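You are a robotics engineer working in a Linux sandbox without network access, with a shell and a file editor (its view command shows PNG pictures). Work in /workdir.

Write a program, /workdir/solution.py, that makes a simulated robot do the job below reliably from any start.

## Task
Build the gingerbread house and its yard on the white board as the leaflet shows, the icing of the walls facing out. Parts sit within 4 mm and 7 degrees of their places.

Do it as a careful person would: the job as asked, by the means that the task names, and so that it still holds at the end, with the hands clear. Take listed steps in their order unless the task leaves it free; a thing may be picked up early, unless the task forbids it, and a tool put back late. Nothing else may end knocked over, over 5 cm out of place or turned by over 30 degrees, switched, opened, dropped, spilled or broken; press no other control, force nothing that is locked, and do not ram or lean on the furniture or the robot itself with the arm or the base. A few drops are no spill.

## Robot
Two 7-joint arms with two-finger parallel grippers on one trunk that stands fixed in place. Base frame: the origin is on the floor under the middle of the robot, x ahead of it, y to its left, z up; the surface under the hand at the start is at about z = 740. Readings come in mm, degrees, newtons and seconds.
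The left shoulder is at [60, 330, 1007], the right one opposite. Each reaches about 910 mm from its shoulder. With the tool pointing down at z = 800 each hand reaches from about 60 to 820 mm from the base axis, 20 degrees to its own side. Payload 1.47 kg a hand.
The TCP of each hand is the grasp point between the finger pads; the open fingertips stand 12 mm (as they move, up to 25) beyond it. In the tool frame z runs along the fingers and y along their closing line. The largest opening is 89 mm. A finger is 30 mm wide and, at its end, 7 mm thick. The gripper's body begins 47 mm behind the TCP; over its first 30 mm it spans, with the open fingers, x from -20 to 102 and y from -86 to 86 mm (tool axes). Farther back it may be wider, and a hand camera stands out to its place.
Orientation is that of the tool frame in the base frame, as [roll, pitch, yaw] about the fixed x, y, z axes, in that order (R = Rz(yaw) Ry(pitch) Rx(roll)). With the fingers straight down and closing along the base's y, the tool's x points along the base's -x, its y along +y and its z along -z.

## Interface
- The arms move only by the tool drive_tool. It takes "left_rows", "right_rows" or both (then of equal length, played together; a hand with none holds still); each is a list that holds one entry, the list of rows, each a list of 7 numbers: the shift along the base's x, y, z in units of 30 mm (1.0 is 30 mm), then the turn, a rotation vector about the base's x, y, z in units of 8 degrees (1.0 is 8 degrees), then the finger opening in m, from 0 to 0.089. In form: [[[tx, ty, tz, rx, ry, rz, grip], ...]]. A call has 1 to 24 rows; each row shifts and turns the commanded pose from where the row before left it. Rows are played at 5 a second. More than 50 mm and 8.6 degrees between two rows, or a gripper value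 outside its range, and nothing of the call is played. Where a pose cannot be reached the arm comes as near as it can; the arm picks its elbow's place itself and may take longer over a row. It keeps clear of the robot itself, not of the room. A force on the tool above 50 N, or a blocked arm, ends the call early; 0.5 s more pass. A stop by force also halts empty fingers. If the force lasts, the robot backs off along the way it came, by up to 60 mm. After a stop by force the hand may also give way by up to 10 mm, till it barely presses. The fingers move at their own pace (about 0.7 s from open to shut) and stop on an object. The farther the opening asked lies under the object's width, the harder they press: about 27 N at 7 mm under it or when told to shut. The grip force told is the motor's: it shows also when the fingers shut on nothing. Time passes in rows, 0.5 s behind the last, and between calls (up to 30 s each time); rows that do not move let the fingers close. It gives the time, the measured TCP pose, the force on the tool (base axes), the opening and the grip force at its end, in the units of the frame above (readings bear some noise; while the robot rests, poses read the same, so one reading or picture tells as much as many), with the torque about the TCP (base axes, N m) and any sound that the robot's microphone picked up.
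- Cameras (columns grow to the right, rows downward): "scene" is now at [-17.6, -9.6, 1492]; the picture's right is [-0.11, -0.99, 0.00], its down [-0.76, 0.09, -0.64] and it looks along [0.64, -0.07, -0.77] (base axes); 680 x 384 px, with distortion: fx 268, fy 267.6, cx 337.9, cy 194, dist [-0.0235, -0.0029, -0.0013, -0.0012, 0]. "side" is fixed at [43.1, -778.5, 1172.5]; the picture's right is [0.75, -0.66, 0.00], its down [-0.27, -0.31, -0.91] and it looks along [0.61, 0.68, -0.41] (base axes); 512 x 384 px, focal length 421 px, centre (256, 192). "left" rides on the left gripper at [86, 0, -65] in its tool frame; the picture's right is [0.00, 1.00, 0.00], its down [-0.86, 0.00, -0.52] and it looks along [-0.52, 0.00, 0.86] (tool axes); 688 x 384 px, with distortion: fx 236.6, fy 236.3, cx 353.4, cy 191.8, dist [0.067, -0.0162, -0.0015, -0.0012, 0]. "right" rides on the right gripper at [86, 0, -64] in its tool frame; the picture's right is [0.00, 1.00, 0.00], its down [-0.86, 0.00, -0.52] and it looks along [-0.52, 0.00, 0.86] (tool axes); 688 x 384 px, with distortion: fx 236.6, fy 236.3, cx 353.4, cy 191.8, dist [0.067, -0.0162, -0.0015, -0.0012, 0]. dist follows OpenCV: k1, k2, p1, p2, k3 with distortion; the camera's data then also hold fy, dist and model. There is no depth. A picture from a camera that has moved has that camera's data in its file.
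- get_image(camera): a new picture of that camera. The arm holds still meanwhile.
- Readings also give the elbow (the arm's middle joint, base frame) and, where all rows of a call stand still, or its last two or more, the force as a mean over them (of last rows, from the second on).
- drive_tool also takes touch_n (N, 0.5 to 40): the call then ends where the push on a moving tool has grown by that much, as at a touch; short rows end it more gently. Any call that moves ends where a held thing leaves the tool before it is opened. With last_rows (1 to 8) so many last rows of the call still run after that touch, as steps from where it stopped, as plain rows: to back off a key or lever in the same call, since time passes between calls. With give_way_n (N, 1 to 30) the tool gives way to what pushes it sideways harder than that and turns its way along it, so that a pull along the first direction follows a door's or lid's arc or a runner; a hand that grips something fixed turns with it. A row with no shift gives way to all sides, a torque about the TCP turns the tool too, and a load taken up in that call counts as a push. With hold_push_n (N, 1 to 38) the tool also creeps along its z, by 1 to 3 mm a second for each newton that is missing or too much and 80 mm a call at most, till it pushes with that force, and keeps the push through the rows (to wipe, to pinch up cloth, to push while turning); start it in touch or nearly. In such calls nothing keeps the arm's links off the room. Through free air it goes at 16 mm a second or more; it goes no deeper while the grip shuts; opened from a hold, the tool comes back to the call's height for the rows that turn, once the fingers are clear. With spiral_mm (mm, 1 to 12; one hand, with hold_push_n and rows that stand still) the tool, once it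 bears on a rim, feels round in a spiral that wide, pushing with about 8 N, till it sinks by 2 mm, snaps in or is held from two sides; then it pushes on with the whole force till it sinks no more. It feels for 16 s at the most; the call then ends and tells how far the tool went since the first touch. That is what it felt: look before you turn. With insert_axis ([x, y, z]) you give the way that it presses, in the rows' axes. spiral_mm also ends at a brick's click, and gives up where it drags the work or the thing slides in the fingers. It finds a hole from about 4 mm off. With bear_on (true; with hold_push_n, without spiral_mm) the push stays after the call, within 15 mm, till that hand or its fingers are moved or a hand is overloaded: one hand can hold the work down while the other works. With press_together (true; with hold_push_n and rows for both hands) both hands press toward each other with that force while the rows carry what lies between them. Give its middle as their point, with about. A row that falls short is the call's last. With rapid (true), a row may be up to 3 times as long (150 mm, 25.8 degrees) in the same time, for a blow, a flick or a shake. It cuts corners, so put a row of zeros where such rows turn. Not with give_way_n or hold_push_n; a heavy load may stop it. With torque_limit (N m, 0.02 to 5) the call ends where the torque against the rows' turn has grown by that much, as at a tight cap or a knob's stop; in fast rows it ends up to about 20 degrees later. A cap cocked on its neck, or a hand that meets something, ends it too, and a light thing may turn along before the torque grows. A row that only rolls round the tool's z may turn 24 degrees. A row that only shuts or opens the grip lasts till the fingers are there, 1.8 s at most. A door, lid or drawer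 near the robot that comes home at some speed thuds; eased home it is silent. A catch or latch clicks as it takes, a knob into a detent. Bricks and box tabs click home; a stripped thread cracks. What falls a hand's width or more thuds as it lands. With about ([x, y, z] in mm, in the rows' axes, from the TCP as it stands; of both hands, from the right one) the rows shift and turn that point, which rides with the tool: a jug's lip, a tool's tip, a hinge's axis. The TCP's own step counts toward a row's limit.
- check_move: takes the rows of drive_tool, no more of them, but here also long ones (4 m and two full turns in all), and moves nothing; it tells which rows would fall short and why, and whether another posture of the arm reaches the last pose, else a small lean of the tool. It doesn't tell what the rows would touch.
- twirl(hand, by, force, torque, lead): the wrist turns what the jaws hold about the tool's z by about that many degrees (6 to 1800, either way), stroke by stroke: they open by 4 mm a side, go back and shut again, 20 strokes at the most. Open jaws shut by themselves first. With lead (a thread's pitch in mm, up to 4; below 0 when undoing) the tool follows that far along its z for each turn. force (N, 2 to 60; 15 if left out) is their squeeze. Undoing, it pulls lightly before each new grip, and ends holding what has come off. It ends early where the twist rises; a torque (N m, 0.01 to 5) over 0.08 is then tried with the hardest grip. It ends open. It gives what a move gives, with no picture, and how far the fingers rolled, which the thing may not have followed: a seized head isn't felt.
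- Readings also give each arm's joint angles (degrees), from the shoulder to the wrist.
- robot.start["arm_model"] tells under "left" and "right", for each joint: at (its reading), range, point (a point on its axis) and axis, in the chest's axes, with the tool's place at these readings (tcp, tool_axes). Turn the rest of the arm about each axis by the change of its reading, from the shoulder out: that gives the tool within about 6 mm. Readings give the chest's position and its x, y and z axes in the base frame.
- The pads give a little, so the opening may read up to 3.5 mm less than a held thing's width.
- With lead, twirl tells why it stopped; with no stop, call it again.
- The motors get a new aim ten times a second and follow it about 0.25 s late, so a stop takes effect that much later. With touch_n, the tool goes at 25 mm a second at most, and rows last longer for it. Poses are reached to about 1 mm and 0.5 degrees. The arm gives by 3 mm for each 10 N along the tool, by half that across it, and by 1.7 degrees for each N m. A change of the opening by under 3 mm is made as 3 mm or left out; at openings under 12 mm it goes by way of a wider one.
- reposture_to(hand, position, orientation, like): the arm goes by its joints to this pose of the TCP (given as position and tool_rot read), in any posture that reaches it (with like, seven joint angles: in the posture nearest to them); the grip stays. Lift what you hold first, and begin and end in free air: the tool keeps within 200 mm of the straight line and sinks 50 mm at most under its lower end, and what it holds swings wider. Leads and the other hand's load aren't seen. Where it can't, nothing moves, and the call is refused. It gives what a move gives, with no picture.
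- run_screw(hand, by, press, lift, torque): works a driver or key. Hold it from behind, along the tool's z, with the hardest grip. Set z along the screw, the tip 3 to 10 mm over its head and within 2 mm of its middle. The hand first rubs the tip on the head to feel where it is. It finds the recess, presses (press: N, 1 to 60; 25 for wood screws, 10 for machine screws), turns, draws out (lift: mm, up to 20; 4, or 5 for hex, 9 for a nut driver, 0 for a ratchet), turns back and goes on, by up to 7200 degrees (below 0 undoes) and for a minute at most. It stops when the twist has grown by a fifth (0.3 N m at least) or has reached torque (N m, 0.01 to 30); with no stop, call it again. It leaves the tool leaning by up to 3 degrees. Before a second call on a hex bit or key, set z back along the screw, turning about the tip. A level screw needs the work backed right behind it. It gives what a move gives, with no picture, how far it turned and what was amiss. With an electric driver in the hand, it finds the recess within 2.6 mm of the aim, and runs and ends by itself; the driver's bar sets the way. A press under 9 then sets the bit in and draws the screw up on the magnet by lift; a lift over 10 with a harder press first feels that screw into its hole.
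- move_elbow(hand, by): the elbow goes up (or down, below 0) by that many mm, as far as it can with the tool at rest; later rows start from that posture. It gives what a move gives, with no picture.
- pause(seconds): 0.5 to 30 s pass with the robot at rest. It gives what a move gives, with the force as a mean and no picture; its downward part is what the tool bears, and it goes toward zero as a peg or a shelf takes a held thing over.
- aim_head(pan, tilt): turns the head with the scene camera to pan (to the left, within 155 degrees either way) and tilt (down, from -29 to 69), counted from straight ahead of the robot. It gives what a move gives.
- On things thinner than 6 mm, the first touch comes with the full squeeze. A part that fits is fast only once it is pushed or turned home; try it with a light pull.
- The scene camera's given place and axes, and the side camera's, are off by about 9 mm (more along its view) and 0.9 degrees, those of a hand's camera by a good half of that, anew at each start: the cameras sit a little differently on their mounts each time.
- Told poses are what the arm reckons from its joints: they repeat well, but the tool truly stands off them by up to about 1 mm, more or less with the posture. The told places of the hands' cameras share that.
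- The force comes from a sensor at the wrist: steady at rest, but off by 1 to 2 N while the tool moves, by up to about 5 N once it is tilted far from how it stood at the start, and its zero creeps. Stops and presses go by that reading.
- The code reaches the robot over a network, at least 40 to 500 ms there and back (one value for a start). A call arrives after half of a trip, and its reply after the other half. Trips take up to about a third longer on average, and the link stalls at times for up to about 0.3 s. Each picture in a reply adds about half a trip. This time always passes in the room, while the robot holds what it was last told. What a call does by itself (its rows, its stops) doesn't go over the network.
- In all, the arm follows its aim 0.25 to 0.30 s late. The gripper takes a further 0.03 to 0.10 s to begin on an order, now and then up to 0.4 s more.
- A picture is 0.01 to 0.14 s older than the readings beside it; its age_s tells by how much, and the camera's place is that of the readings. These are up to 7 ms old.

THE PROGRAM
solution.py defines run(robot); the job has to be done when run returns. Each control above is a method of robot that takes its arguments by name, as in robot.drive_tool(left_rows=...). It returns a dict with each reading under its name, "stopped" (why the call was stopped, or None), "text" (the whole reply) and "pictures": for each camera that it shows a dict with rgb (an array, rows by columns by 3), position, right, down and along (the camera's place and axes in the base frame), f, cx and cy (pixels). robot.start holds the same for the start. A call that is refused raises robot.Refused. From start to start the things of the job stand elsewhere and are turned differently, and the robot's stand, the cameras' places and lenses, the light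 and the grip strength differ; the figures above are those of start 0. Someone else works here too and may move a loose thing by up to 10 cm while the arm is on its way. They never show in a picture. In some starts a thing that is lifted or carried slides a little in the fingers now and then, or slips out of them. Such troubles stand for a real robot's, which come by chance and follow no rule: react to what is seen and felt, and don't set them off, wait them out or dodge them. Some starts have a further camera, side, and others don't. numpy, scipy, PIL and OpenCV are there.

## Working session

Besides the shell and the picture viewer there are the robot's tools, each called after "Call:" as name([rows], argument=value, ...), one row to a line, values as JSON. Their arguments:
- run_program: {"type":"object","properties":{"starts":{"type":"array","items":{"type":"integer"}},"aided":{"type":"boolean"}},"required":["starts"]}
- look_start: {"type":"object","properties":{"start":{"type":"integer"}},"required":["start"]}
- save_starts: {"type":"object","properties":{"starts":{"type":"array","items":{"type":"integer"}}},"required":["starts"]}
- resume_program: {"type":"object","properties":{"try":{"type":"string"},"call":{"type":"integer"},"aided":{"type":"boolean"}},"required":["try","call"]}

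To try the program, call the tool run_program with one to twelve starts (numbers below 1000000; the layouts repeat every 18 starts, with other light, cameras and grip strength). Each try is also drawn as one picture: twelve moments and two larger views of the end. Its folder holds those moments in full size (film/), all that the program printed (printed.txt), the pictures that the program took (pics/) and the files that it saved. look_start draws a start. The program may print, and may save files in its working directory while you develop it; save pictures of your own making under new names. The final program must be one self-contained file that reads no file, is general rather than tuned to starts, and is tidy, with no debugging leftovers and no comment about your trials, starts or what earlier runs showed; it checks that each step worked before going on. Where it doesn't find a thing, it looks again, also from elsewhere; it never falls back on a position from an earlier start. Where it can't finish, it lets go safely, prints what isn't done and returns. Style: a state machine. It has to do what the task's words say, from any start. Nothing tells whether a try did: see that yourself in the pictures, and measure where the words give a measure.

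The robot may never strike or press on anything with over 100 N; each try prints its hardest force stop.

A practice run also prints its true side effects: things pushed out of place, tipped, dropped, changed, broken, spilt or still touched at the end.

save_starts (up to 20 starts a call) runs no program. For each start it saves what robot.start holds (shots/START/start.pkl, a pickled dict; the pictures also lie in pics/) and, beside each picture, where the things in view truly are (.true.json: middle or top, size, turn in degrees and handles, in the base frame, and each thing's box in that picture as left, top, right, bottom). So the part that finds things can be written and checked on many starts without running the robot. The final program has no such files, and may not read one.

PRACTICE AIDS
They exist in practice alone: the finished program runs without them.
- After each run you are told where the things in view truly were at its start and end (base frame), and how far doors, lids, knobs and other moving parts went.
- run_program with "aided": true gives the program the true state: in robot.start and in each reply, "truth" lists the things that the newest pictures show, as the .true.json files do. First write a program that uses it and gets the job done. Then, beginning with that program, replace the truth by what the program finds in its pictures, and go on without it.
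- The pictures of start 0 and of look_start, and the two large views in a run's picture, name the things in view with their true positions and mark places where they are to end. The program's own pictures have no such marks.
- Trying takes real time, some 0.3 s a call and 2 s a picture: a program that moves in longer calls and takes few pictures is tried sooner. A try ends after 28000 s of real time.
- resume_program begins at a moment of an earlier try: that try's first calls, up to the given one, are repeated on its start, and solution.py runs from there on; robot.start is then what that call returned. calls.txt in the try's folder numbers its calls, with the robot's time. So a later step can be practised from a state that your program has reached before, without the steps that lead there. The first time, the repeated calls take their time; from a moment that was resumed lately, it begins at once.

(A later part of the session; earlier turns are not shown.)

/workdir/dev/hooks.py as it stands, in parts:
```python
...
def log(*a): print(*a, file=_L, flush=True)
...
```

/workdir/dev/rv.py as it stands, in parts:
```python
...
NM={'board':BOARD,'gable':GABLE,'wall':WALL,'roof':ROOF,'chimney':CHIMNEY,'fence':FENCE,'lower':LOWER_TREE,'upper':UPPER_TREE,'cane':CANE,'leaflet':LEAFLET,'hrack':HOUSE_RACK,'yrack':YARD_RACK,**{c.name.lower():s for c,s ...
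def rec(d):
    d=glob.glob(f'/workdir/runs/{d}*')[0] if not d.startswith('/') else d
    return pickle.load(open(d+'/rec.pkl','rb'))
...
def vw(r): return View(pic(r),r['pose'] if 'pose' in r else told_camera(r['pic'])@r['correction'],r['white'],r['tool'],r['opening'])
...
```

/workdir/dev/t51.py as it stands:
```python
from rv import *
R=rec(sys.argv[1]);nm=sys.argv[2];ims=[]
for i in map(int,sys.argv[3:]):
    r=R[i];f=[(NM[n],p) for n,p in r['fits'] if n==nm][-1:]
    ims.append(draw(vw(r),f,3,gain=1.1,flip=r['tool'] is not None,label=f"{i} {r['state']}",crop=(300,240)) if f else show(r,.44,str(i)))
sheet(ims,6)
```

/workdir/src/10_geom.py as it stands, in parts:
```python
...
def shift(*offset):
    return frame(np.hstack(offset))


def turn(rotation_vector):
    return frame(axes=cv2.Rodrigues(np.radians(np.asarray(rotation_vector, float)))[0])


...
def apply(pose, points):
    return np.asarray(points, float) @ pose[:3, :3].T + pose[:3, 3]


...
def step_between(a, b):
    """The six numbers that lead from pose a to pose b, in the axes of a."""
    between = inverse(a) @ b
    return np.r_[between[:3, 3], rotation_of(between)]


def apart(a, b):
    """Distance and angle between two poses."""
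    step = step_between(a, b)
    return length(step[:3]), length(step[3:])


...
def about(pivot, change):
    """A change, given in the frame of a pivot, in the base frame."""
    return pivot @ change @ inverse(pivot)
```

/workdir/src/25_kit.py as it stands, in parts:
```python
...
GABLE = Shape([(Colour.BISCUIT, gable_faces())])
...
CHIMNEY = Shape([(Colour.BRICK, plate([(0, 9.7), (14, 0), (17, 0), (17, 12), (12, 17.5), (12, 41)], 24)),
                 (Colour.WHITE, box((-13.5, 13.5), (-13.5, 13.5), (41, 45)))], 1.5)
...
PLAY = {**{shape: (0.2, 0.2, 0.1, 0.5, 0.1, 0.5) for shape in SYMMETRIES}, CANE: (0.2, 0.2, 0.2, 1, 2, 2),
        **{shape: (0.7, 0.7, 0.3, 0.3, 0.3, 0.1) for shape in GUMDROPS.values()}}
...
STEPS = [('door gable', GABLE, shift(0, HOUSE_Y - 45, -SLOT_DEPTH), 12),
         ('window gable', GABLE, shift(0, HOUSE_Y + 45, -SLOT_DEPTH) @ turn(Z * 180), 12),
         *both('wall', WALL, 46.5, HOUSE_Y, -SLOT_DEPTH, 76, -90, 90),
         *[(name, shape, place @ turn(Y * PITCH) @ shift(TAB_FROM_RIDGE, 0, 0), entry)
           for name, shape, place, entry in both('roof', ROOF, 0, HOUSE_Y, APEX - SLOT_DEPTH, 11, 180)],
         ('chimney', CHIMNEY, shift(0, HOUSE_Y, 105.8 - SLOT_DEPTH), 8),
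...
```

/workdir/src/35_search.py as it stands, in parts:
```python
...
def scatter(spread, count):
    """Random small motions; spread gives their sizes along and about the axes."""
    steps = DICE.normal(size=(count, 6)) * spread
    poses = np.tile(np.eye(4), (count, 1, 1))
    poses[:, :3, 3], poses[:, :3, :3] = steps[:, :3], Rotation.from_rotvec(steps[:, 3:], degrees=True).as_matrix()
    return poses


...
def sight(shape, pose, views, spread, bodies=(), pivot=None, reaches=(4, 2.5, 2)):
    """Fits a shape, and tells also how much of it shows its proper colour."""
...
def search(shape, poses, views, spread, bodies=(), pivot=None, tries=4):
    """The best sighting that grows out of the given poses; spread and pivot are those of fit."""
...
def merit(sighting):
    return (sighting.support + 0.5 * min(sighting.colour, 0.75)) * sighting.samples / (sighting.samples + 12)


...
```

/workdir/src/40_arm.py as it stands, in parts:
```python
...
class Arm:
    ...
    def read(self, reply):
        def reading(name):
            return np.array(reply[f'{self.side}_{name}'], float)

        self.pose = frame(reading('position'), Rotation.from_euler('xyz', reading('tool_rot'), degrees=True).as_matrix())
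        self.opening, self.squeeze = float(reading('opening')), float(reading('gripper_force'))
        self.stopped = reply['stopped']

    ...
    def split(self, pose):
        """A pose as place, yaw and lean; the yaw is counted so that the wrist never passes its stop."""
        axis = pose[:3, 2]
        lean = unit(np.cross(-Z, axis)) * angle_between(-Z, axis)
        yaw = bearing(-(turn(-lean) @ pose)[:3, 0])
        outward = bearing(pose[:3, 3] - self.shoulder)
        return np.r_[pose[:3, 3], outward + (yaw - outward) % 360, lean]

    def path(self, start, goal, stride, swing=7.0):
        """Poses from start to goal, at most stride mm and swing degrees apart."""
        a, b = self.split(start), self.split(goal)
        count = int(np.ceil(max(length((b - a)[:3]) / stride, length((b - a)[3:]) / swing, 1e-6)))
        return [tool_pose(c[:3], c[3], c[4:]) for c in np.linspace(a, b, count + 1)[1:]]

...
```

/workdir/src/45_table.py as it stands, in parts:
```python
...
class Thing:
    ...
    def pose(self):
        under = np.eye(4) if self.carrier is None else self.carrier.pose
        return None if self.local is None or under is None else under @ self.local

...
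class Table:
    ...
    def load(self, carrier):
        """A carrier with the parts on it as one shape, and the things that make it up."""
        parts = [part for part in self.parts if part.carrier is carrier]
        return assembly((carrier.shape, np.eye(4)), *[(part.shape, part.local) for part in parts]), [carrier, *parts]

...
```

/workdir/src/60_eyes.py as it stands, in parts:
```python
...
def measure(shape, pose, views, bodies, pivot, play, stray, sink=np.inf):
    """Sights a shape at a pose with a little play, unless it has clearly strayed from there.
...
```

```bash
cd /workdir && awk '/SURVEY/,/ PLAN /' runs/026_start107/log.txt | grep -v "sight \|reg " | cut -c1-130 | awk '{k=$2" "$3" "$4" "$5; if(k!=p) print; p=k}' | head -40; echo; head -12 runs/026_start108/log.txt | cut -c1-160; grep -h -B1 -A1 "move failed" runs/026_start110/log.txt | cut -c1-170 | head -5;  grep -h -m1 "move failed" runs/026_start109/log.txt | cut -c1-170; awk '/#304 /,/#325 /' runs/026_start112/log.txt | cut -c1-130 | head -24; awk '/#386 /,/ CHECK/' runs/026_start112/log.txt | cut -c1-130
```

```text
66s #31 SURVEY 
    search board v[14] s0.81 c1.00 n180 [ 563.  -145.   771.8] 
    search leaflet v[14] s0.83 c0.91 n69 [ 742.9 -119.8  739.6] 
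    search rack v[15, 16, 17] s0.75 c0.57 n1407 [655.6 202.6 759.8] 
    search rack v[18, 19, 20] s0.67 c0.31 n2216 [ 564.7 -434.6  760.2] 
    search roof v[14, 15, 16, 17, 18, 19, 20] s0.81 c0.63 n946 [507.2 264.2 744.7] 
    search roof v[21, 22, 23] s0.82 c0.73 n1045 [507.3 264.4 744.7] 
    search roof v[14, 15, 16, 17, 18, 19, 20] s0.80 c0.59 n954 [480.6 129.6 744.9] 
    search roof v[24, 25, 26] s0.84 c0.73 n1040 [480.3 129.5 744.9] 
    search chimney v[14, 15, 16, 17, 18, 19, 20] s0.56 c0.64 n507 [ 379.9 -517.7  741. ] 
    search chimney v[27, 28, 29] s0.50 c0.74 n528 [ 380.5 -517.2  740.9] 
    search chimney v[20, 27, 28, 29, 30, 31] s0.72 c0.00 n12 [632.7 164.8 758.1] 
    search chimney v[28, 29, 30, 31, 32, 33] s0.62 c0.02 n55 [696.  297.  738.1] 
    search chimney v[30, 31, 32, 33, 34, 35] s0.23 c0.51 n285 [ 544.7 -216.4  736. ] 
    search chimney v[32, 33, 34, 35, 36, 37] s0.48 c0.80 n157 [ 386.5 -512.5  745.9] 
    search chimney v[34, 35, 36, 37, 38, 39] s0.50 c0.13 n168 [642.4 325.5 741. ] 
    search chimney v[36, 37, 38, 39, 40, 41] s0.45 c0.06 n435 [696.2 325.9 737.8] 
    search chimney v[38, 39, 40, 41, 42, 43] s0.56 c0.75 n246 [ 379.9 -515.9  742.7] 
    search chimney v[44, 45, 46] s0.50 c0.75 n532 [ 381.1 -517.3  741.4] 
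    search chimney v[43, 44, 45, 46, 47, 48] s0.35 c0.24 n490 [ 628.5 -287.   759.2] 
    search chimney v[14] s0.48 c0.51 n37 [ 590.7 -107.   741.3] 
    search chimney v[14] s0.55 c0.19 n71 [ 564.8 -293.4  779.7] 
    search chimney v[14] s0.64 c0.28 n68 [ 590.7 -301.7  780.1] 
    search chimney v[14] s0.42 c0.06 n70 [ 563.5 -138.6  860.3] 
    search chimney v[49, 50, 51] s0.32 c0.21 n582 [ 612.4 -282.2  758.8] 
    search chimney v[52, 53, 54, 55, 56, 57, 58, 59] s0.15 c0.50 n1040 [ 458.2 -145.   746.2] 
    search chimney v[56, 57, 58, 59, 60, 61] s0.19 c0.35 n667 [ 468.  -202.8  753.8] 
    search chimney v[58, 59, 60, 61, 62, 63] s0.51 c0.87 n141 [ 386.8 -524.7  736.3] 
    search chimney v[64, 65, 66] s0.52 c0.74 n519 [ 381.  -517.6  740.4] 
    search red v[14, 15, 16, 17, 18, 19, 20] s0.71 c0.36 n136 [ 581.  -619.4  740.3] 
    search red v[67, 68, 69] s0.79 c0.75 n201 [ 581.2 -620.   740.3] 
    search yellow v[14, 15, 16, 17, 18, 19, 20] s0.70 c0.66 n102 [ 771.3 -481.4  739.2] 
    search yellow v[70, 71, 72] s0.71 c0.91 n201 [ 769.5 -481.7  740.4] 
    search purple v[14, 15, 16, 17, 18, 19, 20] s0.81 c0.75 n142 [ 364.9 -142.5  741.8] 
    search purple v[73, 74, 75] s0.82 c0.92 n200 [ 363.7 -141.6  739.7] 
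467s #171 PLAN door gable

0s #0 ORIENT 
    search board v[0] s0.87 c0.99 n158 [ 638.2 -130.7  766.9] 
    search rack v[1] s0.78 c0.56 n165 [733.7 243.1 756.2] 
    search rack v[1] s0.67 c0.22 n244 [ 675.9 -449.1  764.9] 
    search leaflet v[1] s0.77 c0.90 n59 [ 877.  -190.5  742.1] 
13s #5 CALIBRATE 
    calibrate 6 [ 1.9  1.4  1.3 -0.4  0.4 -0.5] [7.5 1.9 2.8 1.7 1.7 2.5] 
42s #19 ORIENT 
    search board v[8] s0.84 c0.99 n158 [ 638.2 -131.5  764.6] 
    search rack v[8] s0.80 c0.56 n175 [720.1 238.1 767.6] 
    search rack v[8] s0.67 c0.22 n236 [ 675.2 -448.7  763.7] 
    search leaflet v[8] s0.84 c0.90 n59 [ 873.1 -190.3  743.3] 
    search purple v[14, 15, 16, 17, 18, 19, 20] s0.86 c0.82 n141 [ 408.1 -342.3  738.3] 
      move failed right [ 5.   0.7  1.2  0.8 -0.8  3.2] F [ 0.7 -1.2  0.6] J [ 27. -60. -60. 181. -83.  35.  49.] spare 557
    search purple v[52, 53, 54] s0.84 c0.88 n201 [ 408.5 -341.9  739.2] 
      move failed right [ 16.3  -1.3 -24.9   0.2   0.2  -0.3] F [-0.5  0.4  0.5] J [  55. -107.  -69.  181.  -90.   86.   45.] spare 560
716s #304 PLAN left fence
    right cost 3.7 w7 to left fence grasp [12.5  0.  52.1] [-0.3  0.  -0.9] cam [-0.9  0.   0.3] cpu 1.6
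716s #304 APPROACH 
    fit rack v[99] s0.14 c0.00 n630 [-0.2  0.3  0.   0.  -0.   0.2] 
728s #308 SEEK left fence
    search rack v[100] s0.74 c0.78 n299 [602.7  -8.3 754. ] 
    fit board v[100] s0.76 c0.00 n144 [ 0.3 -1.6 -0.  -0.  -0.  -0. ] 
    search rack v[100] s0.84 c0.09 n135 [667.8 398.4 762.7] 
    fit rack v[100] s0.84 c0.00 n134 [-1.4  3.3  0.  -0.   0.  -0.2] 
    search rack v[100] s0.74 c0.24 n267 [ 635.8 -308.2  755.5] 
    fit rack v[100] s0.74 c0.00 n269 [-1.3 -2.7 -0.   0.  -0.   0.1] 
    search rack v[101, 102, 103] s0.71 c0.32 n2012 [ 664.4 -285.2  760.3] 
    fit rack v[101, 102, 103] s0.69 c0.00 n2016 [ 0.1  0.4  0.1  0.  -0.  -0. ] 
    sight fence v[100, 101, 102, 103] s0.67 c0.49 n538 [ 0.  -0.8  0.4 -1.2  0.  -0.1] 
    sight fence v[100, 101, 102, 103] s0.67 c0.49 n538 [-0.   0.8  0.4  1.2 -0.  -0.1] 
    search fence v[100, 101, 102, 103] s0.67 c0.48 n521 [ 619.6 -244.7  749.4] 
    search fence v[100, 101, 102, 103] s0.67 c0.48 n537 [ 619.7 -245.6  749.8] 
    search fence v[100, 101, 102, 103] s0.67 c0.49 n541 [ 618.4 -245.2  749.4] 
    search fence v[100, 101, 102, 103] s0.67 c0.49 n540 [ 618.5 -245.1  749.5] 
    sight fence v[104, 105, 106] s0.77 c0.81 n488 [-0.5  1.2  0.3  1.4  0.1  0.1] 
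    sight fence v[104, 105, 106] s0.77 c0.81 n488 [ 0.5 -1.2  0.3 -1.4 -0.1  0.1] 
    search fence v[104, 105, 106] s0.50 c0.80 n551 [ 620.2 -274.8  756.3] 
    search fence v[104, 105, 106] s0.51 c0.83 n542 [ 620.4 -274.9  754. ] 
    search fence v[104, 105, 106] s0.61 c0.84 n425 [ 619.3 -301.9  748.5] 
912s #386 PLAN right lower tree half
    right cost 1.5 w7.0 to right lower tree half grasp [ 0.   0.  50.7] [ 0.  0. -1.] cam [1. 0. 0.] cpu 0.2
912s #386 APPROACH 
    fit rack v[125] s0.71 c0.00 n401 [ 1.2  0.7  0.  -0.  -0.  -0. ] 
    seen lower v[125] s0.75 c1.00 n125 [ 0.3  0.   0.1  0.2  0.1 -0.1] 
      reg right lower tree half a rack [ 665.7 -326.4  781.1] [-0.0, 0.0, 1.0]
918s #388 GRASP 
      grip 0.0 -> 6.7 27.4 N F [0.2 0.1 0.3]
    learn lower v[126] s0.76 c0.80 n116 [ 1.6 -0.1  0.7 -0.  -0.4 -0. ] 
934s #397 CARRY 
    meas lower v[127] s0.76 c0.80 n116  | -0.08 [-0.9 -0.  -5.8 -0.  13.3  0. ] 
    fit board v[128] s0.84 c0.00 n129 [ 0.9  1.6  0.2  0.  -0.  -0.2] 
938s #400 AIM 
    meas lower v[129] s0.75 c0.80 n116  | -0.06 [-0.8 -0.  -6.3 -0.  14.8  0. ] 
    fit board v[129] s0.88 c0.00 n120 [-0.3 -0.  -0.   0.  -0.  -0. ] 
941s #402 INSERT 
      push 3.5 [ 0.5 -0.3  9.6  0.   0.2 -0.2] op 6.7 touch
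      push 7 [ 0.3 -0.2  8.7  0.   0.3 -0.2] op 6.7 touch
954s #409 SHOW 
    meas lower v[130, 131] s0.81 c0.84 n226  | -0.00 [ 3.4 -0.   0.5 -0.  -0.1 -0. ] 
    learn lower v[130] s0.72 c0.76 n116 [-1.5 -0.  -0.6 -0.   0.5 -0. ] 
968s #414 CARRY 
    meas lower v[132] s0.75 c0.77 n116  | -0.14 [ -1.5   0.  -10.7  -0.   19.9   0. ] 
    fit board v[133] s0.89 c0.00 n164 [-1.5 -0.6  0.1  0.  -0.   0.2] 
972s #417 AIM 
    meas lower v[134] s0.77 c0.80 n116  | -0.09 [-1.3  0.  -7.1 -0.  12.4  0. ] 
    fit board v[134] s0.88 c0.00 n124 [ 0.7  0.2  0.1  0.  -0.  -0.2] 
976s #419 INSERT 
      push 3.5 [ 0.6 -0.6 11.7 -0.  -0.2  0.2] op 6.7 touch
      push 7 [ 0.6 -0.5 11.8 -0.  -0.2  0.2] op 6.7 touch
985s #423 AIM 
    meas lower v[135] s0.77 c0.80 n116  | -0.05 [ 0.6  0.  -4.4 -0.  14.5  0. ] 
    fit board v[135] s0.90 c0.00 n124 [ 0.3  0.   0.   0.  -0.   0. ] 
986s #425 INSERT 
      push 3.5 [ 0.4 -1.1 12.6 -0.  -0.2  0.2] op 6.7 touch
      push 7 [ 0.4 -1.1 12.6 -0.  -0.2  0.2] op 6.7 touch
995s #430 AIM 
    meas lower v[136] s0.75 c0.80 n116  | -0.08 [-1.3  0.  -7.3 -0.  14.1  0. ] 
    fit board v[136] s0.88 c0.00 n126 [-0.  -0.3 -0.1  0.  -0.   0. ] 
997s #432 INSERT 
      push 3.5 [ 0.7  0.6 12.2 -0.  -0.2  0.2] op 6.7 touch
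      push 7 [ 1.3  0.4  2.5 -0.3 -0.4  0.3] op 6.7 touch
1006s #436 RELEASE 
      grip 19.0 -> 19.1 0.1 N F [ 0.4 -0.3  0.4]
1011s #438 CHECK 
```

```bash
cd /workdir/dev && python t51.py 026_start107 chimney 20 27 28 29 44 45 46 64 65 66; grep -A8 "PLAN chimney" ../runs/026_start107/log.txt | cut -c1-140; grep -h -A1 "SURVEY" ../runs/02[2-6]*/log.txt | grep "search board" | wc -l; cat ../src/35_search.py
```

```text
762s #318 PLAN chimney
    right cost 1.9 w27 to chimney grasp [ 0.   0.  56.4] [ 0.  0. -1.] cam [-0.  1.  0.] cpu 0.2
762s #318 APPROACH 
    meas chimney v[112] s0.58 c0.86 n180  | -0.00 [-0.   1.   0.   0.2 -0.1  2. ] 
      reg chimney None [ 382.3 -517.5  763.2] [0.11, -0.04, 0.99]
766s #320 GRASP 
      grip 22.0 -> 26.5 16.3 N F [-0.1  0.3  0.7]
    learn chimney v[113] s0.52 c0.57 n173 [-0.8  1.1  1.9 -0.   0.   0. ] 
776s #325 CARRY 
18
# ------------------------------------------------------------------ searching pictures for shapes

DICE = np.random.default_rng(0)
Sighting = collections.namedtuple('Sighting', 'pose support colour samples')
UNSEEN = Sighting(None, 0.0, 0.0, 0.0)


def scatter(spread, count):
    """Random small motions; spread gives their sizes along and about the axes."""
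    steps = DICE.normal(size=(count, 6)) * spread
    poses = np.tile(np.eye(4), (count, 1, 1))
    poses[:, :3, 3], poses[:, :3, :3] = steps[:, :3], Rotation.from_rotvec(steps[:, 3:], degrees=True).as_matrix()
    return poses


def resemblance(shape, poses, views, blur, count):
    """A quick score for each of many poses, from so many samples of the shape's edges and faces."""
    edge, skin = (np.linspace(0, len(samples) - 1, count).astype(int) for samples in (shape.edge, shape.skin))
    axes, places = transposed(poses[:, :3, :3]), poses[:, None, :3, 3]
    points = np.vstack([shape.edge[edge], shape.edge[edge] + shape.along[edge], shape.skin[skin]]) @ axes + places
    score = np.zeros(len(poses))
    for view in views:
        eye = ((view.eye - places) @ poses[:, :3, :3])[:, 0]
        a, b, front = (eye @ normals.T > (normals * samples).sum(1) for normals, samples in (
            (shape.normal_a[edge], shape.edge[edge]), (shape.normal_b[edge], shape.edge[edge]),
            (shape.skin_normal[skin], shape.skin[skin])))
        pixels = view.project(points)
        u, v = np.moveaxis(np.clip(pixels + 0.5, 0, view.size - 1).astype(int), -1, 0)
        along = unit(pixels[:, count:-count] - pixels[:, :count])
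        (ridges, likeness), clear = view.cues(blur), view.clear[v, u]
        ridges = ridges[v[:, :count], u[:, :count]]
        lined = ridges[..., 0] * (2 * along[..., 0] ** 2 - 1) + ridges[..., 1] * 2 * along[..., 0] * along[..., 1]
        tinted = likeness[v[:, -count:], u[:, -count:], shape.skin_colour[skin]] / 255
        showing = (a != b) + 0.4 * (a & b & shape.crease[edge])
        score += ((lined - 0.15) * showing * clear[:, :count]).sum(1) / np.maximum(showing.sum(1), 1)
        score += ((tinted - 0.4) * front * clear[:, -count:]).sum(1) / np.maximum(front.sum(1), 1)
    return score


def guesses(shape, colour, views, rests, bodies=(), count=20000, near=None, radius=0.0):
    """Poses that put a shape onto pixels of one of its colours which the bodies don't explain.

    rests are the shape's poses before any turn about the vertical or level shift.
    The poses lie anywhere on the table, or about within a radius of the place near.
    """
    weights = []
    for view in views:
        weight = (view.likeness[..., colour] / 255 * view.clear * view.beside(bodies)).ravel() ** 2 + 1e-9
        if near is not None:
            weight *= 1e-9 + (np.linalg.norm(view.ground - near[:2], axis=1) < radius + shape.radius)
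        weights.append(weight)
    poses = []
    for view, weight in zip(views, weights):
        share = 1 + int(count * weight.sum() / sum(map(np.sum, weights)))
        v, u = np.divmod(DICE.choice(len(weight), share, p=weight / weight.sum()), view.size[0])
        some = scatter((0, 0, 0, 0, 0, 1e4), share) @ np.array(rests)[DICE.integers(len(rests), size=share)]
        spots = shape.skin[DICE.choice(np.flatnonzero(shape.skin_colour == colour), share)]
        spots = np.einsum('nij,nj->ni', some[:, :3, :3], spots) + some[:, :3, 3]
        some[:, :3, 3] += view.at_height(np.c_[u, v], spots[:, 2]) - spots
        poses.append(some)
    poses = np.vstack(poses)
    return poses[(np.abs(poses[:, :2, 3] - (600, 0)) < (400, 800)).all(1)]


def sight(shape, pose, views, spread, bodies=(), pivot=None, reaches=(4, 2.5, 2)):
    """Fits a shape, and tells also how much of it shows its proper colour."""
    found, tints = fit(shape, pose, views, spread, bodies, pivot, reaches), [np.zeros(0)]
    for view in views:
        seen, u, v = view.faces(shape, found.pose, bodies)
        tints.append(view.likeness[v, u, shape.skin_colour[seen]] / 255)
    tints = np.hstack(tints)
    return Sighting(found.pose, found.support, float(tints.sum() / max(len(tints), 1)), found.samples)


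def search(shape, poses, views, spread, bodies=(), pivot=None, tries=4):
    """The best sighting that grows out of the given poses; spread and pivot are those of fit."""
    if not len(poses):
        return UNSEEN
    nearest = min(length(apply(poses[0], shape.middle) - view.eye) for view in views)
    blurs = [6, 3, 1.5] if 240 * shape.radius / nearest > 110 else [3, 1.5, 1]
    for count, keep in ((30, 2500), (100, 400)):
        if len(poses) > keep:
            scores = [resemblance(shape, poses[i:i + 300], views, blurs[0], count) for i in range(0, len(poses), 300)]
            poses = poses[np.argsort(-np.hstack(scores))[:keep]]
    corners = np.array([(*shape.low, 1), (*shape.high, 1), (shape.low[0], *shape.high[1:], 1)])
    climbed = []
    while len(poses) and len(climbed) < 3 * tries:
        pose = poses[0]
        poses = poses[np.linalg.norm(corners @ transposed(poses - pose), axis=2).max(1) > 0.25 * shape.radius + 5]
        for blur, scale in zip(np.repeat(blurs, 3), np.geomspace(1, 0.12, 9)):
            centre = shift(apply(pose, shape.middle)) if pivot is None else pivot
            trials = np.vstack([[pose], about(centre, scatter(np.array(spread) * scale, 60)) @ pose])
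            scores = resemblance(shape, trials, views, blur, 160)
            pose = trials[scores.argmax()]
        climbed.append((scores.max(), pose))
    sightings = []
    for _, pose in sorted(climbed, key=lambda pair: -pair[0]):
        if len(sightings) < tries and all(max(apart(pose, other.pose)) > 4 for other in sightings):
            sightings.append(sight(shape, pose, views, spread, bodies, pivot, (blurs[0] + 1, 3, 2.5, 2)))
    return max(sightings, key=merit)


def merit(sighting):
    return (sighting.support + 0.5 * min(sighting.colour, 0.75)) * sighting.samples / (sighting.samples + 12)


def likeliest(*sightings):
    """The first sighting, unless a later one is clearly better."""
    return functools.reduce(lambda a, b: b if merit(b) > merit(a) + 0.07 else a, sightings)


def convincing(sighting):
    return sighting.support > 0.5 and sighting.colour > 0.2 and sighting.samples > 25
```

View /workdir/pics/t.png

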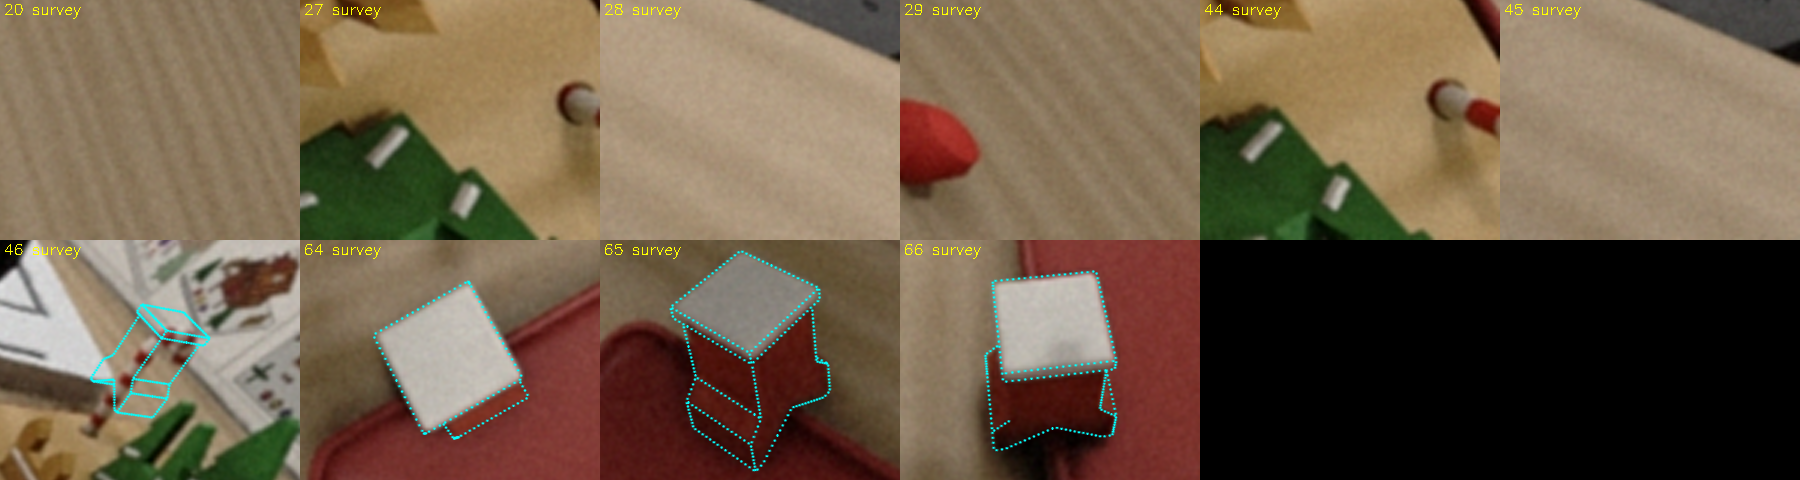

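```bash
cd /workdir/dev && cat > t61.py <<'E'
from rv import *
R=rec('026_start107')
for ids in ([27,28,29],[44,45,46],[64,65,66],[112],[14,15,16,17,18,19,20]):
    V=[vw(R[i]) for i in ids];bodies=[(NM[n],p) for n,p in R[ids[-1]]['bodies'] if n!='chimney']
    P=shift(384,-518,766)@shift(-CHIMNEY.middle)
    out=[]
    for k in range(3):
        f=search(CHIMNEY,P@about(shift(CHIMNEY.middle),scatter((3,3,3,6,6,6),3000)),V,(3,3,3,4,4,4),bodies)
        out.append(f'{f.support:.2f} c{f.colour:.2f} m{merit(f):.2f} {apply(f.pose,CHIMNEY.middle).round(1)} up{f.pose[:3,2].round(2)}')
    print(ids,*out,sep='\n   ')
E
python t61.py; cat ../src/33_fit.py; sed -n 1,151p ../src/30_view.py
```

```text
[27, 28, 29]
   0.70 c0.82 m1.05 [ 383.8 -517.3  764.8] up[-0.21  0.    0.98]
   0.70 c0.82 m1.05 [ 383.8 -517.3  764.8] up[-0.21  0.    0.98]
   0.70 c0.82 m1.05 [ 383.8 -517.3  764.8] up[-0.21  0.    0.98]
[44, 45, 46]
   0.65 c0.82 m1.01 [ 384.  -517.6  765.1] up[-0.2   0.01  0.98]
   0.66 c0.82 m1.01 [ 384.  -517.6  765.1] up[-0.2   0.01  0.98]
   0.66 c0.82 m1.01 [ 384.  -517.6  765.1] up[-0.2   0.01  0.98]
[64, 65, 66]
   0.70 c0.80 m1.05 [ 383.7 -517.7  764.4] up[-0.21 -0.    0.98]
   0.70 c0.81 m1.05 [ 383.7 -517.7  764.4] up[-0.21 -0.    0.98]
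   0.70 c0.81 m1.05 [ 383.7 -517.7  764.4] up[-0.21 -0.    0.98]
[112]
   0.77 c0.90 m1.07 [ 384.4 -516.2  762.7] up[-0.21  0.01  0.98]
   0.77 c0.90 m1.07 [ 384.4 -516.3  762.8] up[-0.21  0.01  0.98]
   0.77 c0.90 m1.07 [ 384.4 -516.3  762.8] up[-0.21  0.01  0.98]
[14, 15, 16, 17, 18, 19, 20]
   0.67 c0.55 m0.93 [ 383.6 -517.7  764.3] up[-0.18  0.02  0.98]
   0.67 c0.55 m0.93 [ 383.6 -517.7  764.3] up[-0.18  0.02  0.98]
   0.67 c0.55 m0.93 [ 383.6 -517.7  764.2] up[-0.18  0.02  0.98]
# ------------------------------------------------------------------ fitting shapes to pictures

Fit = collections.namedtuple('Fit', 'pose information support samples')


def fit(shape, pose, views, spread, bodies=(), pivot=None, reaches=(4, 2.5, 2)):
    """Moves a shape so that its edges lie on the pictures' edges.

    spread tells how far it may have moved along and about the axes of the pivot (if none is given:
    the base's axes, through its middle); bodies may hide it.
    The result's support is the share of its visible edges that the pictures confirm.
    """
    start = shift(apply(pose, shape.middle)) if pivot is None else pivot
    pose, local = start, inverse(start) @ pose
    prior = np.diag(1 / np.square(np.maximum(spread, 1e-3)))
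    nudges = np.array([motion(0.01 * step) for step in np.eye(6)])
    information, agreement = prior, []
    for reach in reaches:
        matches = []
        for view in views:
            shown = view.outline(shape, pose @ local, bodies)
            if len(shown):
                points = apply(local, shape.edge[shown])
                pixels = view.project(apply(pose, points))
                along = view.project(apply(pose @ local, shape.edge[shown] + shape.along[shown])) - pixels
                across, offsets, strengths = view.steps(pixels, unit(along), reach)
                clarity = strengths ** 2 / (strengths ** 2 + WEAK_STEP ** 2) * strengths / (strengths[:, :1] + 1e-6)
                weight = np.minimum(np.linalg.norm(along, axis=1), 1)
                matches.append((view, points, across, (pixels * across).sum(1)[:, None] + offsets, clarity, weight))
        for width in np.geomspace(reach * 0.6, max(reach * 0.25, 0.6), 4):
            information, pull, agreement = prior.copy(), -prior @ step_between(start, pose), []
            for view, points, across, found, clarity, weight in matches:
                here = (view.project(apply(pose, points)) * across).sum(1)
                slopes = np.array([(view.project(apply(pose @ nudge, points)) * across).sum(1) - here
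                                   for nudge in nudges]).T / 0.01
                errors = found - here[:, None]
                trust = clarity * np.exp(-0.5 * (errors / width) ** 2)
                trust *= weight[:, None] / (trust.sum(1, keepdims=True) + 0.3)
                information += slopes.T @ (slopes * trust.sum(1, keepdims=True))
                pull += slopes.T @ (trust * errors).sum(1)
                agreement.append(np.c_[(clarity * np.exp(-0.5 * errors ** 2)).max(1) * weight, weight])
            pose = pose @ motion(1.3 * np.linalg.solve(information, pull))
    confirmed, samples = np.vstack(agreement).sum(0) if agreement else (0.0, 0.0)
    return Fit(pose @ local, information - prior, float(confirmed / max(samples, 1)), float(samples))


def calibrate(views, fits):
    """Finds how a hand's camera really sits, from the board as it was fitted in several pictures.

    Returns the correction to the camera's pose, the board's pose, and each picture's misfit.
    """
    first = rested(fits[0].pose, BOARD_TOP)
    arm_noise = np.diag(np.square([0.3, 0.3, 0.3, 0.08, 0.08, 0.08]))
    scales = [np.linalg.cholesky(np.linalg.inv(np.linalg.inv(found.information + 1e-3 * np.eye(6)) + arm_noise)).T
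              for found in fits]

    def board(guess):
        return first @ motion(np.r_[guess[6:9], 0, 0, guess[9]])

    def misfits(guess):
        return np.array([scale @ step_between(board(guess), about(view.pose, motion(guess[:6])) @ found.pose)
                         for view, found, scale in zip(views, fits, scales)])

    spread = (6, 6, 12, 1, 1, 1, 50, 50, 0.2, 10)
    best = least_squares(lambda guess: np.r_[misfits(guess).ravel(), guess / spread], np.zeros(10)).x
    return motion(best[:6]), board(best), np.linalg.norm(misfits(best), axis=1)


def pads_offset(views, correction, opening):
    """The step from the told TCP to the middle between the pads, from pictures with the same opening."""
    views = [copy.copy(view) for view in views]
    for view in views:
        view.pose, view.fingers = inverse(view.fingers[0][1]) @ view.pose @ correction, []
    found = fit(pads_shape(opening), np.eye(4), views, (1, 2, 1, 0, 0, 0), pivot=np.eye(4), reaches=(6, 4, 2.5, 2))
    return shift(0, np.clip(found.pose[1, 3], -2, 2), 0)


# ------------------------------------------------------------------ pictures


WEAK_STEP = 0.22
# From and to which hue each colour runs, and between which strengths it begins to count.
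HUES = {Colour.BISCUIT: (36, 61, 0.42, 0.6), Colour.PALE: (60, 74, 0.45, 0.65), Colour.GREEN: (100, 140, 0.25, 0.45),
        Colour.BRICK: (16, 31, 0.55, 0.8), Colour.RED: (3, 16, 0.9, 1.25), Colour.YELLOW: (79, 92, 0.6, 0.95),
        Colour.PURPLE: (-70, -35, 0.25, 0.45), Colour.TRAY: (0, 16, 0.25, 0.4)}


def told_camera(picture):
    left, _, right = np.linalg.svd(np.array([picture['right'], picture['down'], picture['along']], float).T)
    return frame(picture['position'], left @ right)


class View:
    """A picture with its camera's pose; for a hand's camera also the tool's pose and opening."""

    def __init__(self, picture, pose, white, tool=None, opening=0.0):
        self.pose = pose
        self.fingers = [] if tool is None else [(finger_shape(round(opening)), tool)]
        self.focal = np.array([picture['f'], picture.get('fy', picture['f'])], float)
        self.centre = np.array([picture['cx'], picture['cy']]) - 0.4
        self.distortion = np.array(picture.get('dist', np.zeros(5)), float)
        self.rgb = np.float32(picture['rgb'] / np.array(white) * np.mean(white))
        self.size = np.array(self.rgb.shape[1::-1])
        self._cues = {}

    @property
    def eye(self):
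        return self.pose[:3, 3]

    def project(self, points):
        """Pixels of points in the base frame; far outside the picture for what the lens can't see."""
        local = (points - self.eye) @ self.pose[:3, :3]
        depth = np.maximum(local[..., 2], 1e-3)
        x, y = local[..., 0] / depth, local[..., 1] / depth
        k1, k2, p1, p2, k3 = self.distortion
        r = np.minimum(x * x + y * y, 3.2)
        radial = 1 + r * (k1 + r * (k2 + r * k3))
        return np.stack([x * radial + 2 * p1 * x * y + p2 * (r + 2 * x * x),
                         y * radial + 2 * p2 * x * y + p1 * (r + 2 * y * y)], -1) * self.focal + self.centre

    def rays(self, pixels):
        flat = (np.asarray(pixels, float).reshape(-1, 1, 2) - self.centre) / self.focal
        flat = cv2.undistortPoints(flat, np.eye(3), self.distortion)[:, 0]
        return unit(np.c_[flat, np.ones(len(flat))] @ self.pose[:3, :3].T)

    def at_height(self, pixels, z):
        rays = self.rays(pixels)
        return self.eye + rays * ((z - self.eye[2]) / np.minimum(rays[:, 2], -1e-3))[:, None]

    def ground(self):
        """For each pixel, row by row, the spot that it shows a little over the table."""
        return np.float32(self.at_height(np.indices(self.size[::-1])[::-1].reshape(2, -1).T, BOARD_TOP)[:, :2])

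    def contains(self, pixels, margin=4):
        return ((pixels > margin) & (pixels < self.size - 1 - margin)).all(-1)

    def sees(self, points, bodies):
        """Which points are in the picture and hidden neither by the fingers nor by one of the bodies."""
        seen = self.contains(self.project(points))
        for shape, pose in (*bodies, *self.fingers):
            back = inverse(pose)
            seen[seen] = ~shape.hides(apply(back, self.eye), apply(back, points[seen]))
        return seen

    def outline(self, shape, pose, bodies):
        """Indices of the edge samples of a shape that should show."""
        towards = unit(apply(inverse(pose), self.eye) - shape.edge)
        a, b = (towards * shape.normal_a).sum(1), (towards * shape.normal_b).sum(1)
        shown = np.flatnonzero((a * b < 0) | (shape.crease & (np.minimum(a, b) > 0.08)))
        return shown[self.sees(apply(pose, shape.edge[shown]), [(shape, pose), *bodies])]

    def faces(self, shape, pose, bodies):
        """Which of a shape's face samples should show, and their columns and rows."""
        points = apply(pose, shape.skin)
        seen = (unit(apply(inverse(pose), self.eye) - shape.skin) * shape.skin_normal).sum(1) > 0.25
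        seen[seen] = self.sees(points[seen], [(shape, pose), *bodies])
        return seen, *np.int32(self.project(points[seen]) + 0.5).T

    def beside(self, bodies):
        """A mask of the pixels that none of the bodies takes up."""
        mask = np.ones(self.rgb.shape[:2], np.uint8)
        for shape, pose in bodies:
            corners = apply(pose, shape.triangles[:, :3])
            for triangle in self.project(corners[((corners - self.eye) @ self.pose[:3, 2]).min(1) > 10]):
                cv2.fillConvexPoly(mask, np.int32(triangle.clip(-3000, 3000) + 0.5), 0)
        return cv2.erode(mask, np.ones((3, 3), np.uint8))

    def contrast(self):
        """Channels in which a step means much the same in light and in shade."""
        red, green, blue = np.moveaxis(np.sqrt(self.rgb + 10), -1, 0)
        return np.dstack([(red + green + blue) / 3, red - green, (red + green) / 2 - blue])

    def likeness(self):
        """For each pixel, how much it looks like each Colour, from 0 to 255."""
        red, green, blue = np.moveaxis(cv2.GaussianBlur(self.rgb, (0, 0), 0.7) + 4, -1, 0)
        warm, yellow = np.log(red / green), np.log(green / blue)
        hue, vivid = np.degrees(np.arctan2(yellow, warm)), np.hypot(warm, yellow)
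        bright = np.maximum(np.maximum(red, green), blue)

        def ramp(value, none, full):
            return np.clip((value - none) / (full - none), 0, 1)

        maps = np.zeros(self.rgb.shape[:2] + (len(Colour),), np.float32)
        for colour, (low, high, dull, rich) in HUES.items():
            maps[..., colour] = (ramp(hue, low - 4, low) * ramp(hue, high + 4, high) * ramp(vivid, dull, rich)
                                 * ramp(bright, 22, 36))
        maps[..., Colour.WHITE] = ramp(vivid, 0.22, 0.12) * ramp(bright, 70, 110)
        for stripe, own, other in ((Colour.WHITE_STRIPE, Colour.WHITE, Colour.TRAY), (Colour.RED_STRIPE, Colour.TRAY, Colour.WHITE)):
            maps[..., stripe] = maps[..., own] * ramp(cv2.blur(maps[..., other], (17, 17)), 0.005, 0.04)
        return np.uint8(255 * maps)

    def clear(self):
        """Where the picture isn't taken up by the fingers."""
        mask = self.beside(self.fingers)
        mask[[0, -1]] = mask[:, [0, -1]] = 0
        return mask

    def cues(self, blur):
        """Smoothed maps for searching: the doubled edge direction in two channels, and the likeness."""
        if blur not in self._cues:
            smooth = cv2.GaussianBlur(self.contrast, (0, 0), 0.7)
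            dx, dy = (cv2.Sobel(smooth, cv2.CV_32F, *order) / 8 for order in ((1, 0), (0, 1)))
            doubled = np.dstack([(dy * dy - dx * dx).sum(2), -2 * (dx * dy).sum(2)])
            doubled /= (dx * dx + dy * dy).sum(2, keepdims=True) + WEAK_STEP ** 2
            ridges = cv2.GaussianBlur(doubled, (0, 0), blur) - cv2.GaussianBlur(doubled, (0, 0), 2 + 3 * blur)
            self._cues[blur] = np.float16(ridges * (1.3 + 0.5 * blur)), cv2.GaussianBlur(self.likeness, (0, 0), blur / 2)
        return self._cues[blur]

    def steps(self, pixels, along, reach):
        """The three clearest steps across the direction along at each pixel: offsets and strengths."""
        across = along[:, ::-1] * (-1, 1)
        offsets = np.arange(-reach - 2.5, reach + 2.6, 0.5)
        profile = 0
        for aside in (-1, 0, 1):
            spots = ((pixels + aside * along)[:, None] + across[:, None] * offsets[:, None]).astype(np.float32)
            profile = profile + cv2.remap(self.contrast, spots, None, cv2.INTER_CUBIC, borderMode=cv2.BORDER_REPLICATE)
        slope = np.linalg.norm(gaussian_filter1d(profile, 1.3, axis=1, order=1), axis=2)[:, 4:-4] * 2 / 3
        before, here, after = slope[:, :-2], slope[:, 1:-1], slope[:, 2:]
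        peaks = np.where((here >= before) & (here > after), here, 0)
        places = offsets[5:-5] + 0.25 * np.clip((before - after) / np.minimum(before + after - 2 * here, -1e-6), -1, 1)
        best = np.argsort(-peaks, 1)[:, :3]
        return across, np.take_along_axis(places, best, 1), np.take_along_axis(peaks, best, 1)
```

```bash
cd /workdir/dev && cat > t62.py <<'E'
from rv import *
import multiprocessing as mp
def job(run):
    try: R=rec(run)
    except Exception as e: return ''
    ids=[i for i,r in enumerate(R) if r['part']=='right wall' and r['state'] in('carry','aim','check')][-3:]
    ids+=[i for i,r in enumerate(R) if r['part']=='left wall' and r['state'] in('check',)][-1:]
    if len(ids)<4: return ''
    V=[vw(R[i]) for i in ids[:3]];r=R[ids[2]];b=[p for n,p in r['fits'] if n=='board'];b=b[-1] if b else dict(r['bodies'])['board']
    out=run
    for which in (0,1):
        goal=b@STEPS[which][2]
        bodies=[(NM[n],p) for n,p in r['bodies'] if not(n=='gable' and apart(p,goal)[0]<10)]
        f=measure(GABLE,goal,V,bodies,goal,PLAY[GABLE],(4,4,5,6,6,6),1.5)
        S=[sight(GABLE,goal@turn(X*l),V,(0.2,0.3,0.1,1,0.1,0.5),bodies,goal,(5,3,2)) for l in (0,4.5,-4.5)]
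        out+=f"  | gen {step_between(goal,f.pose)[3]:5.1f} s{f.support:.2f}  "+' '.join(f'{step_between(goal,s.pose)[3]:5.1f}:{merit(s):.2f}' for s in S)
    return out
runs=sorted(os.path.basename(d) for d in glob.glob('/workdir/runs/02[0-6]*'))
with mp.Pool(4) as p:
    for o in p.map(job,runs):
        if o: print(o)
E
nproc; OMP_NUM_THREADS=1 python t62.py
```

```text
2
020_start74  | gen   0.4 s0.24    0.5:0.60   8.5:0.94  -4.4:0.59  | gen  -0.2 s0.23   -0.2:0.46   4.8:0.57  -4.5:0.47
020_start79  | gen  -0.9 s0.62   -0.9:0.97   2.7:0.82  -4.3:0.66  | gen   0.6 s0.54    0.7:0.90   4.3:0.57  -3.3:0.71
022_start91  | gen  -0.7 s0.66   -0.7:1.00   3.0:0.73  -4.5:0.75  | gen   0.0 s0.66    0.1:1.00   2.3:0.36  -2.7:0.53
022_start92  | gen  -1.0 s0.60   -1.0:0.95   2.7:0.78  -4.1:0.72  | gen   0.2 s0.58    0.2:0.94   3.8:0.65  -3.5:0.76
022_start95  | gen  -0.3 s0.58   -0.3:0.92   3.6:0.78  -4.4:0.69  | gen   0.2 s0.64    0.2:1.00   4.7:0.59  -4.0:0.72
022_start96  | gen  -0.3 s0.63   -0.3:0.98   3.4:0.81  -3.7:0.64  | gen   0.5 s0.58    0.4:0.94   4.3:0.66  -3.4:0.72
022_start97  | gen  -0.6 s0.61   -0.6:0.96   2.9:0.79  -3.5:0.70  | gen   0.8 s0.54    0.9:0.90   4.4:0.66  -3.0:0.75
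022_start98  | gen  -0.5 s0.68   -0.5:1.03   3.4:0.81  -3.8:0.70  | gen   0.3 s0.61    0.3:0.97   4.2:0.67  -3.5:0.75
024_start100  | gen  -0.2 s0.70   -0.3:1.05   3.7:0.82  -4.2:0.70  | gen   0.2 s0.66    0.2:1.02   4.3:0.71  -3.8:0.74
024_start101  | gen  -0.6 s0.73   -0.6:1.07   3.2:0.86  -4.3:0.73  | gen   0.3 s0.66    0.3:1.02   4.3:0.74  -3.6:0.76
024_start102  | gen  -0.6 s0.62   -0.5:0.97   3.3:0.76  -3.5:0.68  | gen   0.3 s0.62    0.3:0.97   4.3:0.64  -3.6:0.73
024_start105  | gen  -0.2 s0.73   -0.2:1.07   3.7:0.76  -4.2:0.79  | gen   0.7 s0.56    0.8:0.92   3.2:0.38  -3.2:0.50
024_start106  | gen  -0.8 s0.70   -0.8:1.05   3.1:0.77  -4.1:0.68  | gen   0.4 s0.67    0.4:1.03   4.5:0.69  -3.6:0.72
024_start99  | gen  -0.9 s0.53   -0.8:0.88   2.8:0.82  -3.5:0.76  | gen   1.0 s0.59    1.1:0.95   4.6:0.64  -3.4:0.70
026_start107  | gen  -0.3 s0.60   -0.3:0.94   3.3:0.71  -4.1:0.74  | gen   0.4 s0.69    0.4:1.03   2.8:0.36  -2.0:0.53
026_start108  | gen  -0.3 s0.63   -0.4:0.97   3.7:0.68  -4.3:0.76  | gen   0.0 s0.70    0.1:1.05   4.1:0.64  -4.0:0.53
026_start109  | gen  -0.7 s0.55   -0.7:0.90   3.0:0.74  -4.2:0.72  | gen   4.7 s0.69    1.3:0.40   4.3:1.02  -4.4:0.35
026_start110  | gen  -0.8 s0.60   -0.8:0.95   3.0:0.80  -4.4:0.69  | gen   0.2 s0.58    0.3:0.93   4.5:0.59  -3.9:0.71
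026_start111  | gen  -0.3 s0.57   -0.3:0.91   3.4:0.70  -4.2:0.67  | gen  -0.5 s0.57   -0.7:0.92   3.4:0.27  -3.9:0.40
026_start112  | gen  -0.7 s0.69   -0.7:1.03   3.2:0.77  -4.7:0.70  | gen   0.3 s0.68    0.3:1.04   4.7:0.68  -3.7:0.71
```

```bash
cd /workdir && for r in runs/02[246]*; do echo -n "$(basename $r) "; python - $r <<'E'
import re,sys,numpy as np
L=open(sys.argv[1]+'/log.txt').read().split('\n')
i=[k for k,l in enumerate(L) if 'SURVEY' in l][0]
g=lambda l:np.array(re.search(r'n\d+ \[(.*?)\]',l).group(1).split(),float)
b=[l for l in L[i:] if 'fit board' in l]
import pickle
S=pickle.load(open(sys.argv[1]+'/snaps.pkl','rb'));s=S[min(S)];B=s['things'][0][1]
print(L[i+1][17:36],(g(L[i+1])-B[:3,3]).round(0),'corr',np.linalg.norm(s['scene'][0][:3,3]).round(1))
E
done
```

```text
022_start91 v[14] s0.87 c1.00 n [  6. -11.  -1.] corr 8.1
022_start92 v[14] s0.87 c0.99 n [ -3.  10. -17.] corr 17.7
022_start95 v[14] s0.88 c0.99 n [-16.   6.   9.] corr 19.7
022_start96 v[14] s0.85 c0.99 n [ 8. 12.  4.] corr 12.5
022_start97 v[14] s0.87 c0.99 n [-14.   0.   2.] corr 14.2
022_start98 v[14] s0.88 c0.99 n [-5. -3.  4.] corr 8.8
024_start100 v[14] s0.88 c0.98 n [ 6. 22. -9.] corr 20.0
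024_start101 v[14] s0.87 c0.99 n [20. -0.  7.] corr 29.2
024_start102 v[27] s0.88 c0.99 n [7. 4. 2.] corr 6.1
024_start105 v[14] s0.86 c0.99 n [ 12. -11.  -3.] corr 11.7
024_start106 v[14] s0.88 c0.99 n [ 9. -3. -4.] corr 14.7
024_start99 v[14] s0.84 c0.99 n [ 8. -8.  5.] corr 7.3
026_start107 v[14] s0.81 c1.00 n [ 16. -17.  14.] corr 21.2
026_start108 v[21] s0.84 c0.99 n [  7. -12.   6.] corr 6.7
026_start109 v[14] s0.81 c0.99 n [-0.  5. 19.] corr 16.0
026_start110 v[14] s0.88 c0.99 n [ -3.  -8. -10.] corr 9.6
026_start111 v[14] s0.82 c0.99 n [ 0. -6. -7.] corr 5.2
026_start112 v[14] s0.85 c0.99 n [-21. -26. -12.] corr 0.0
```

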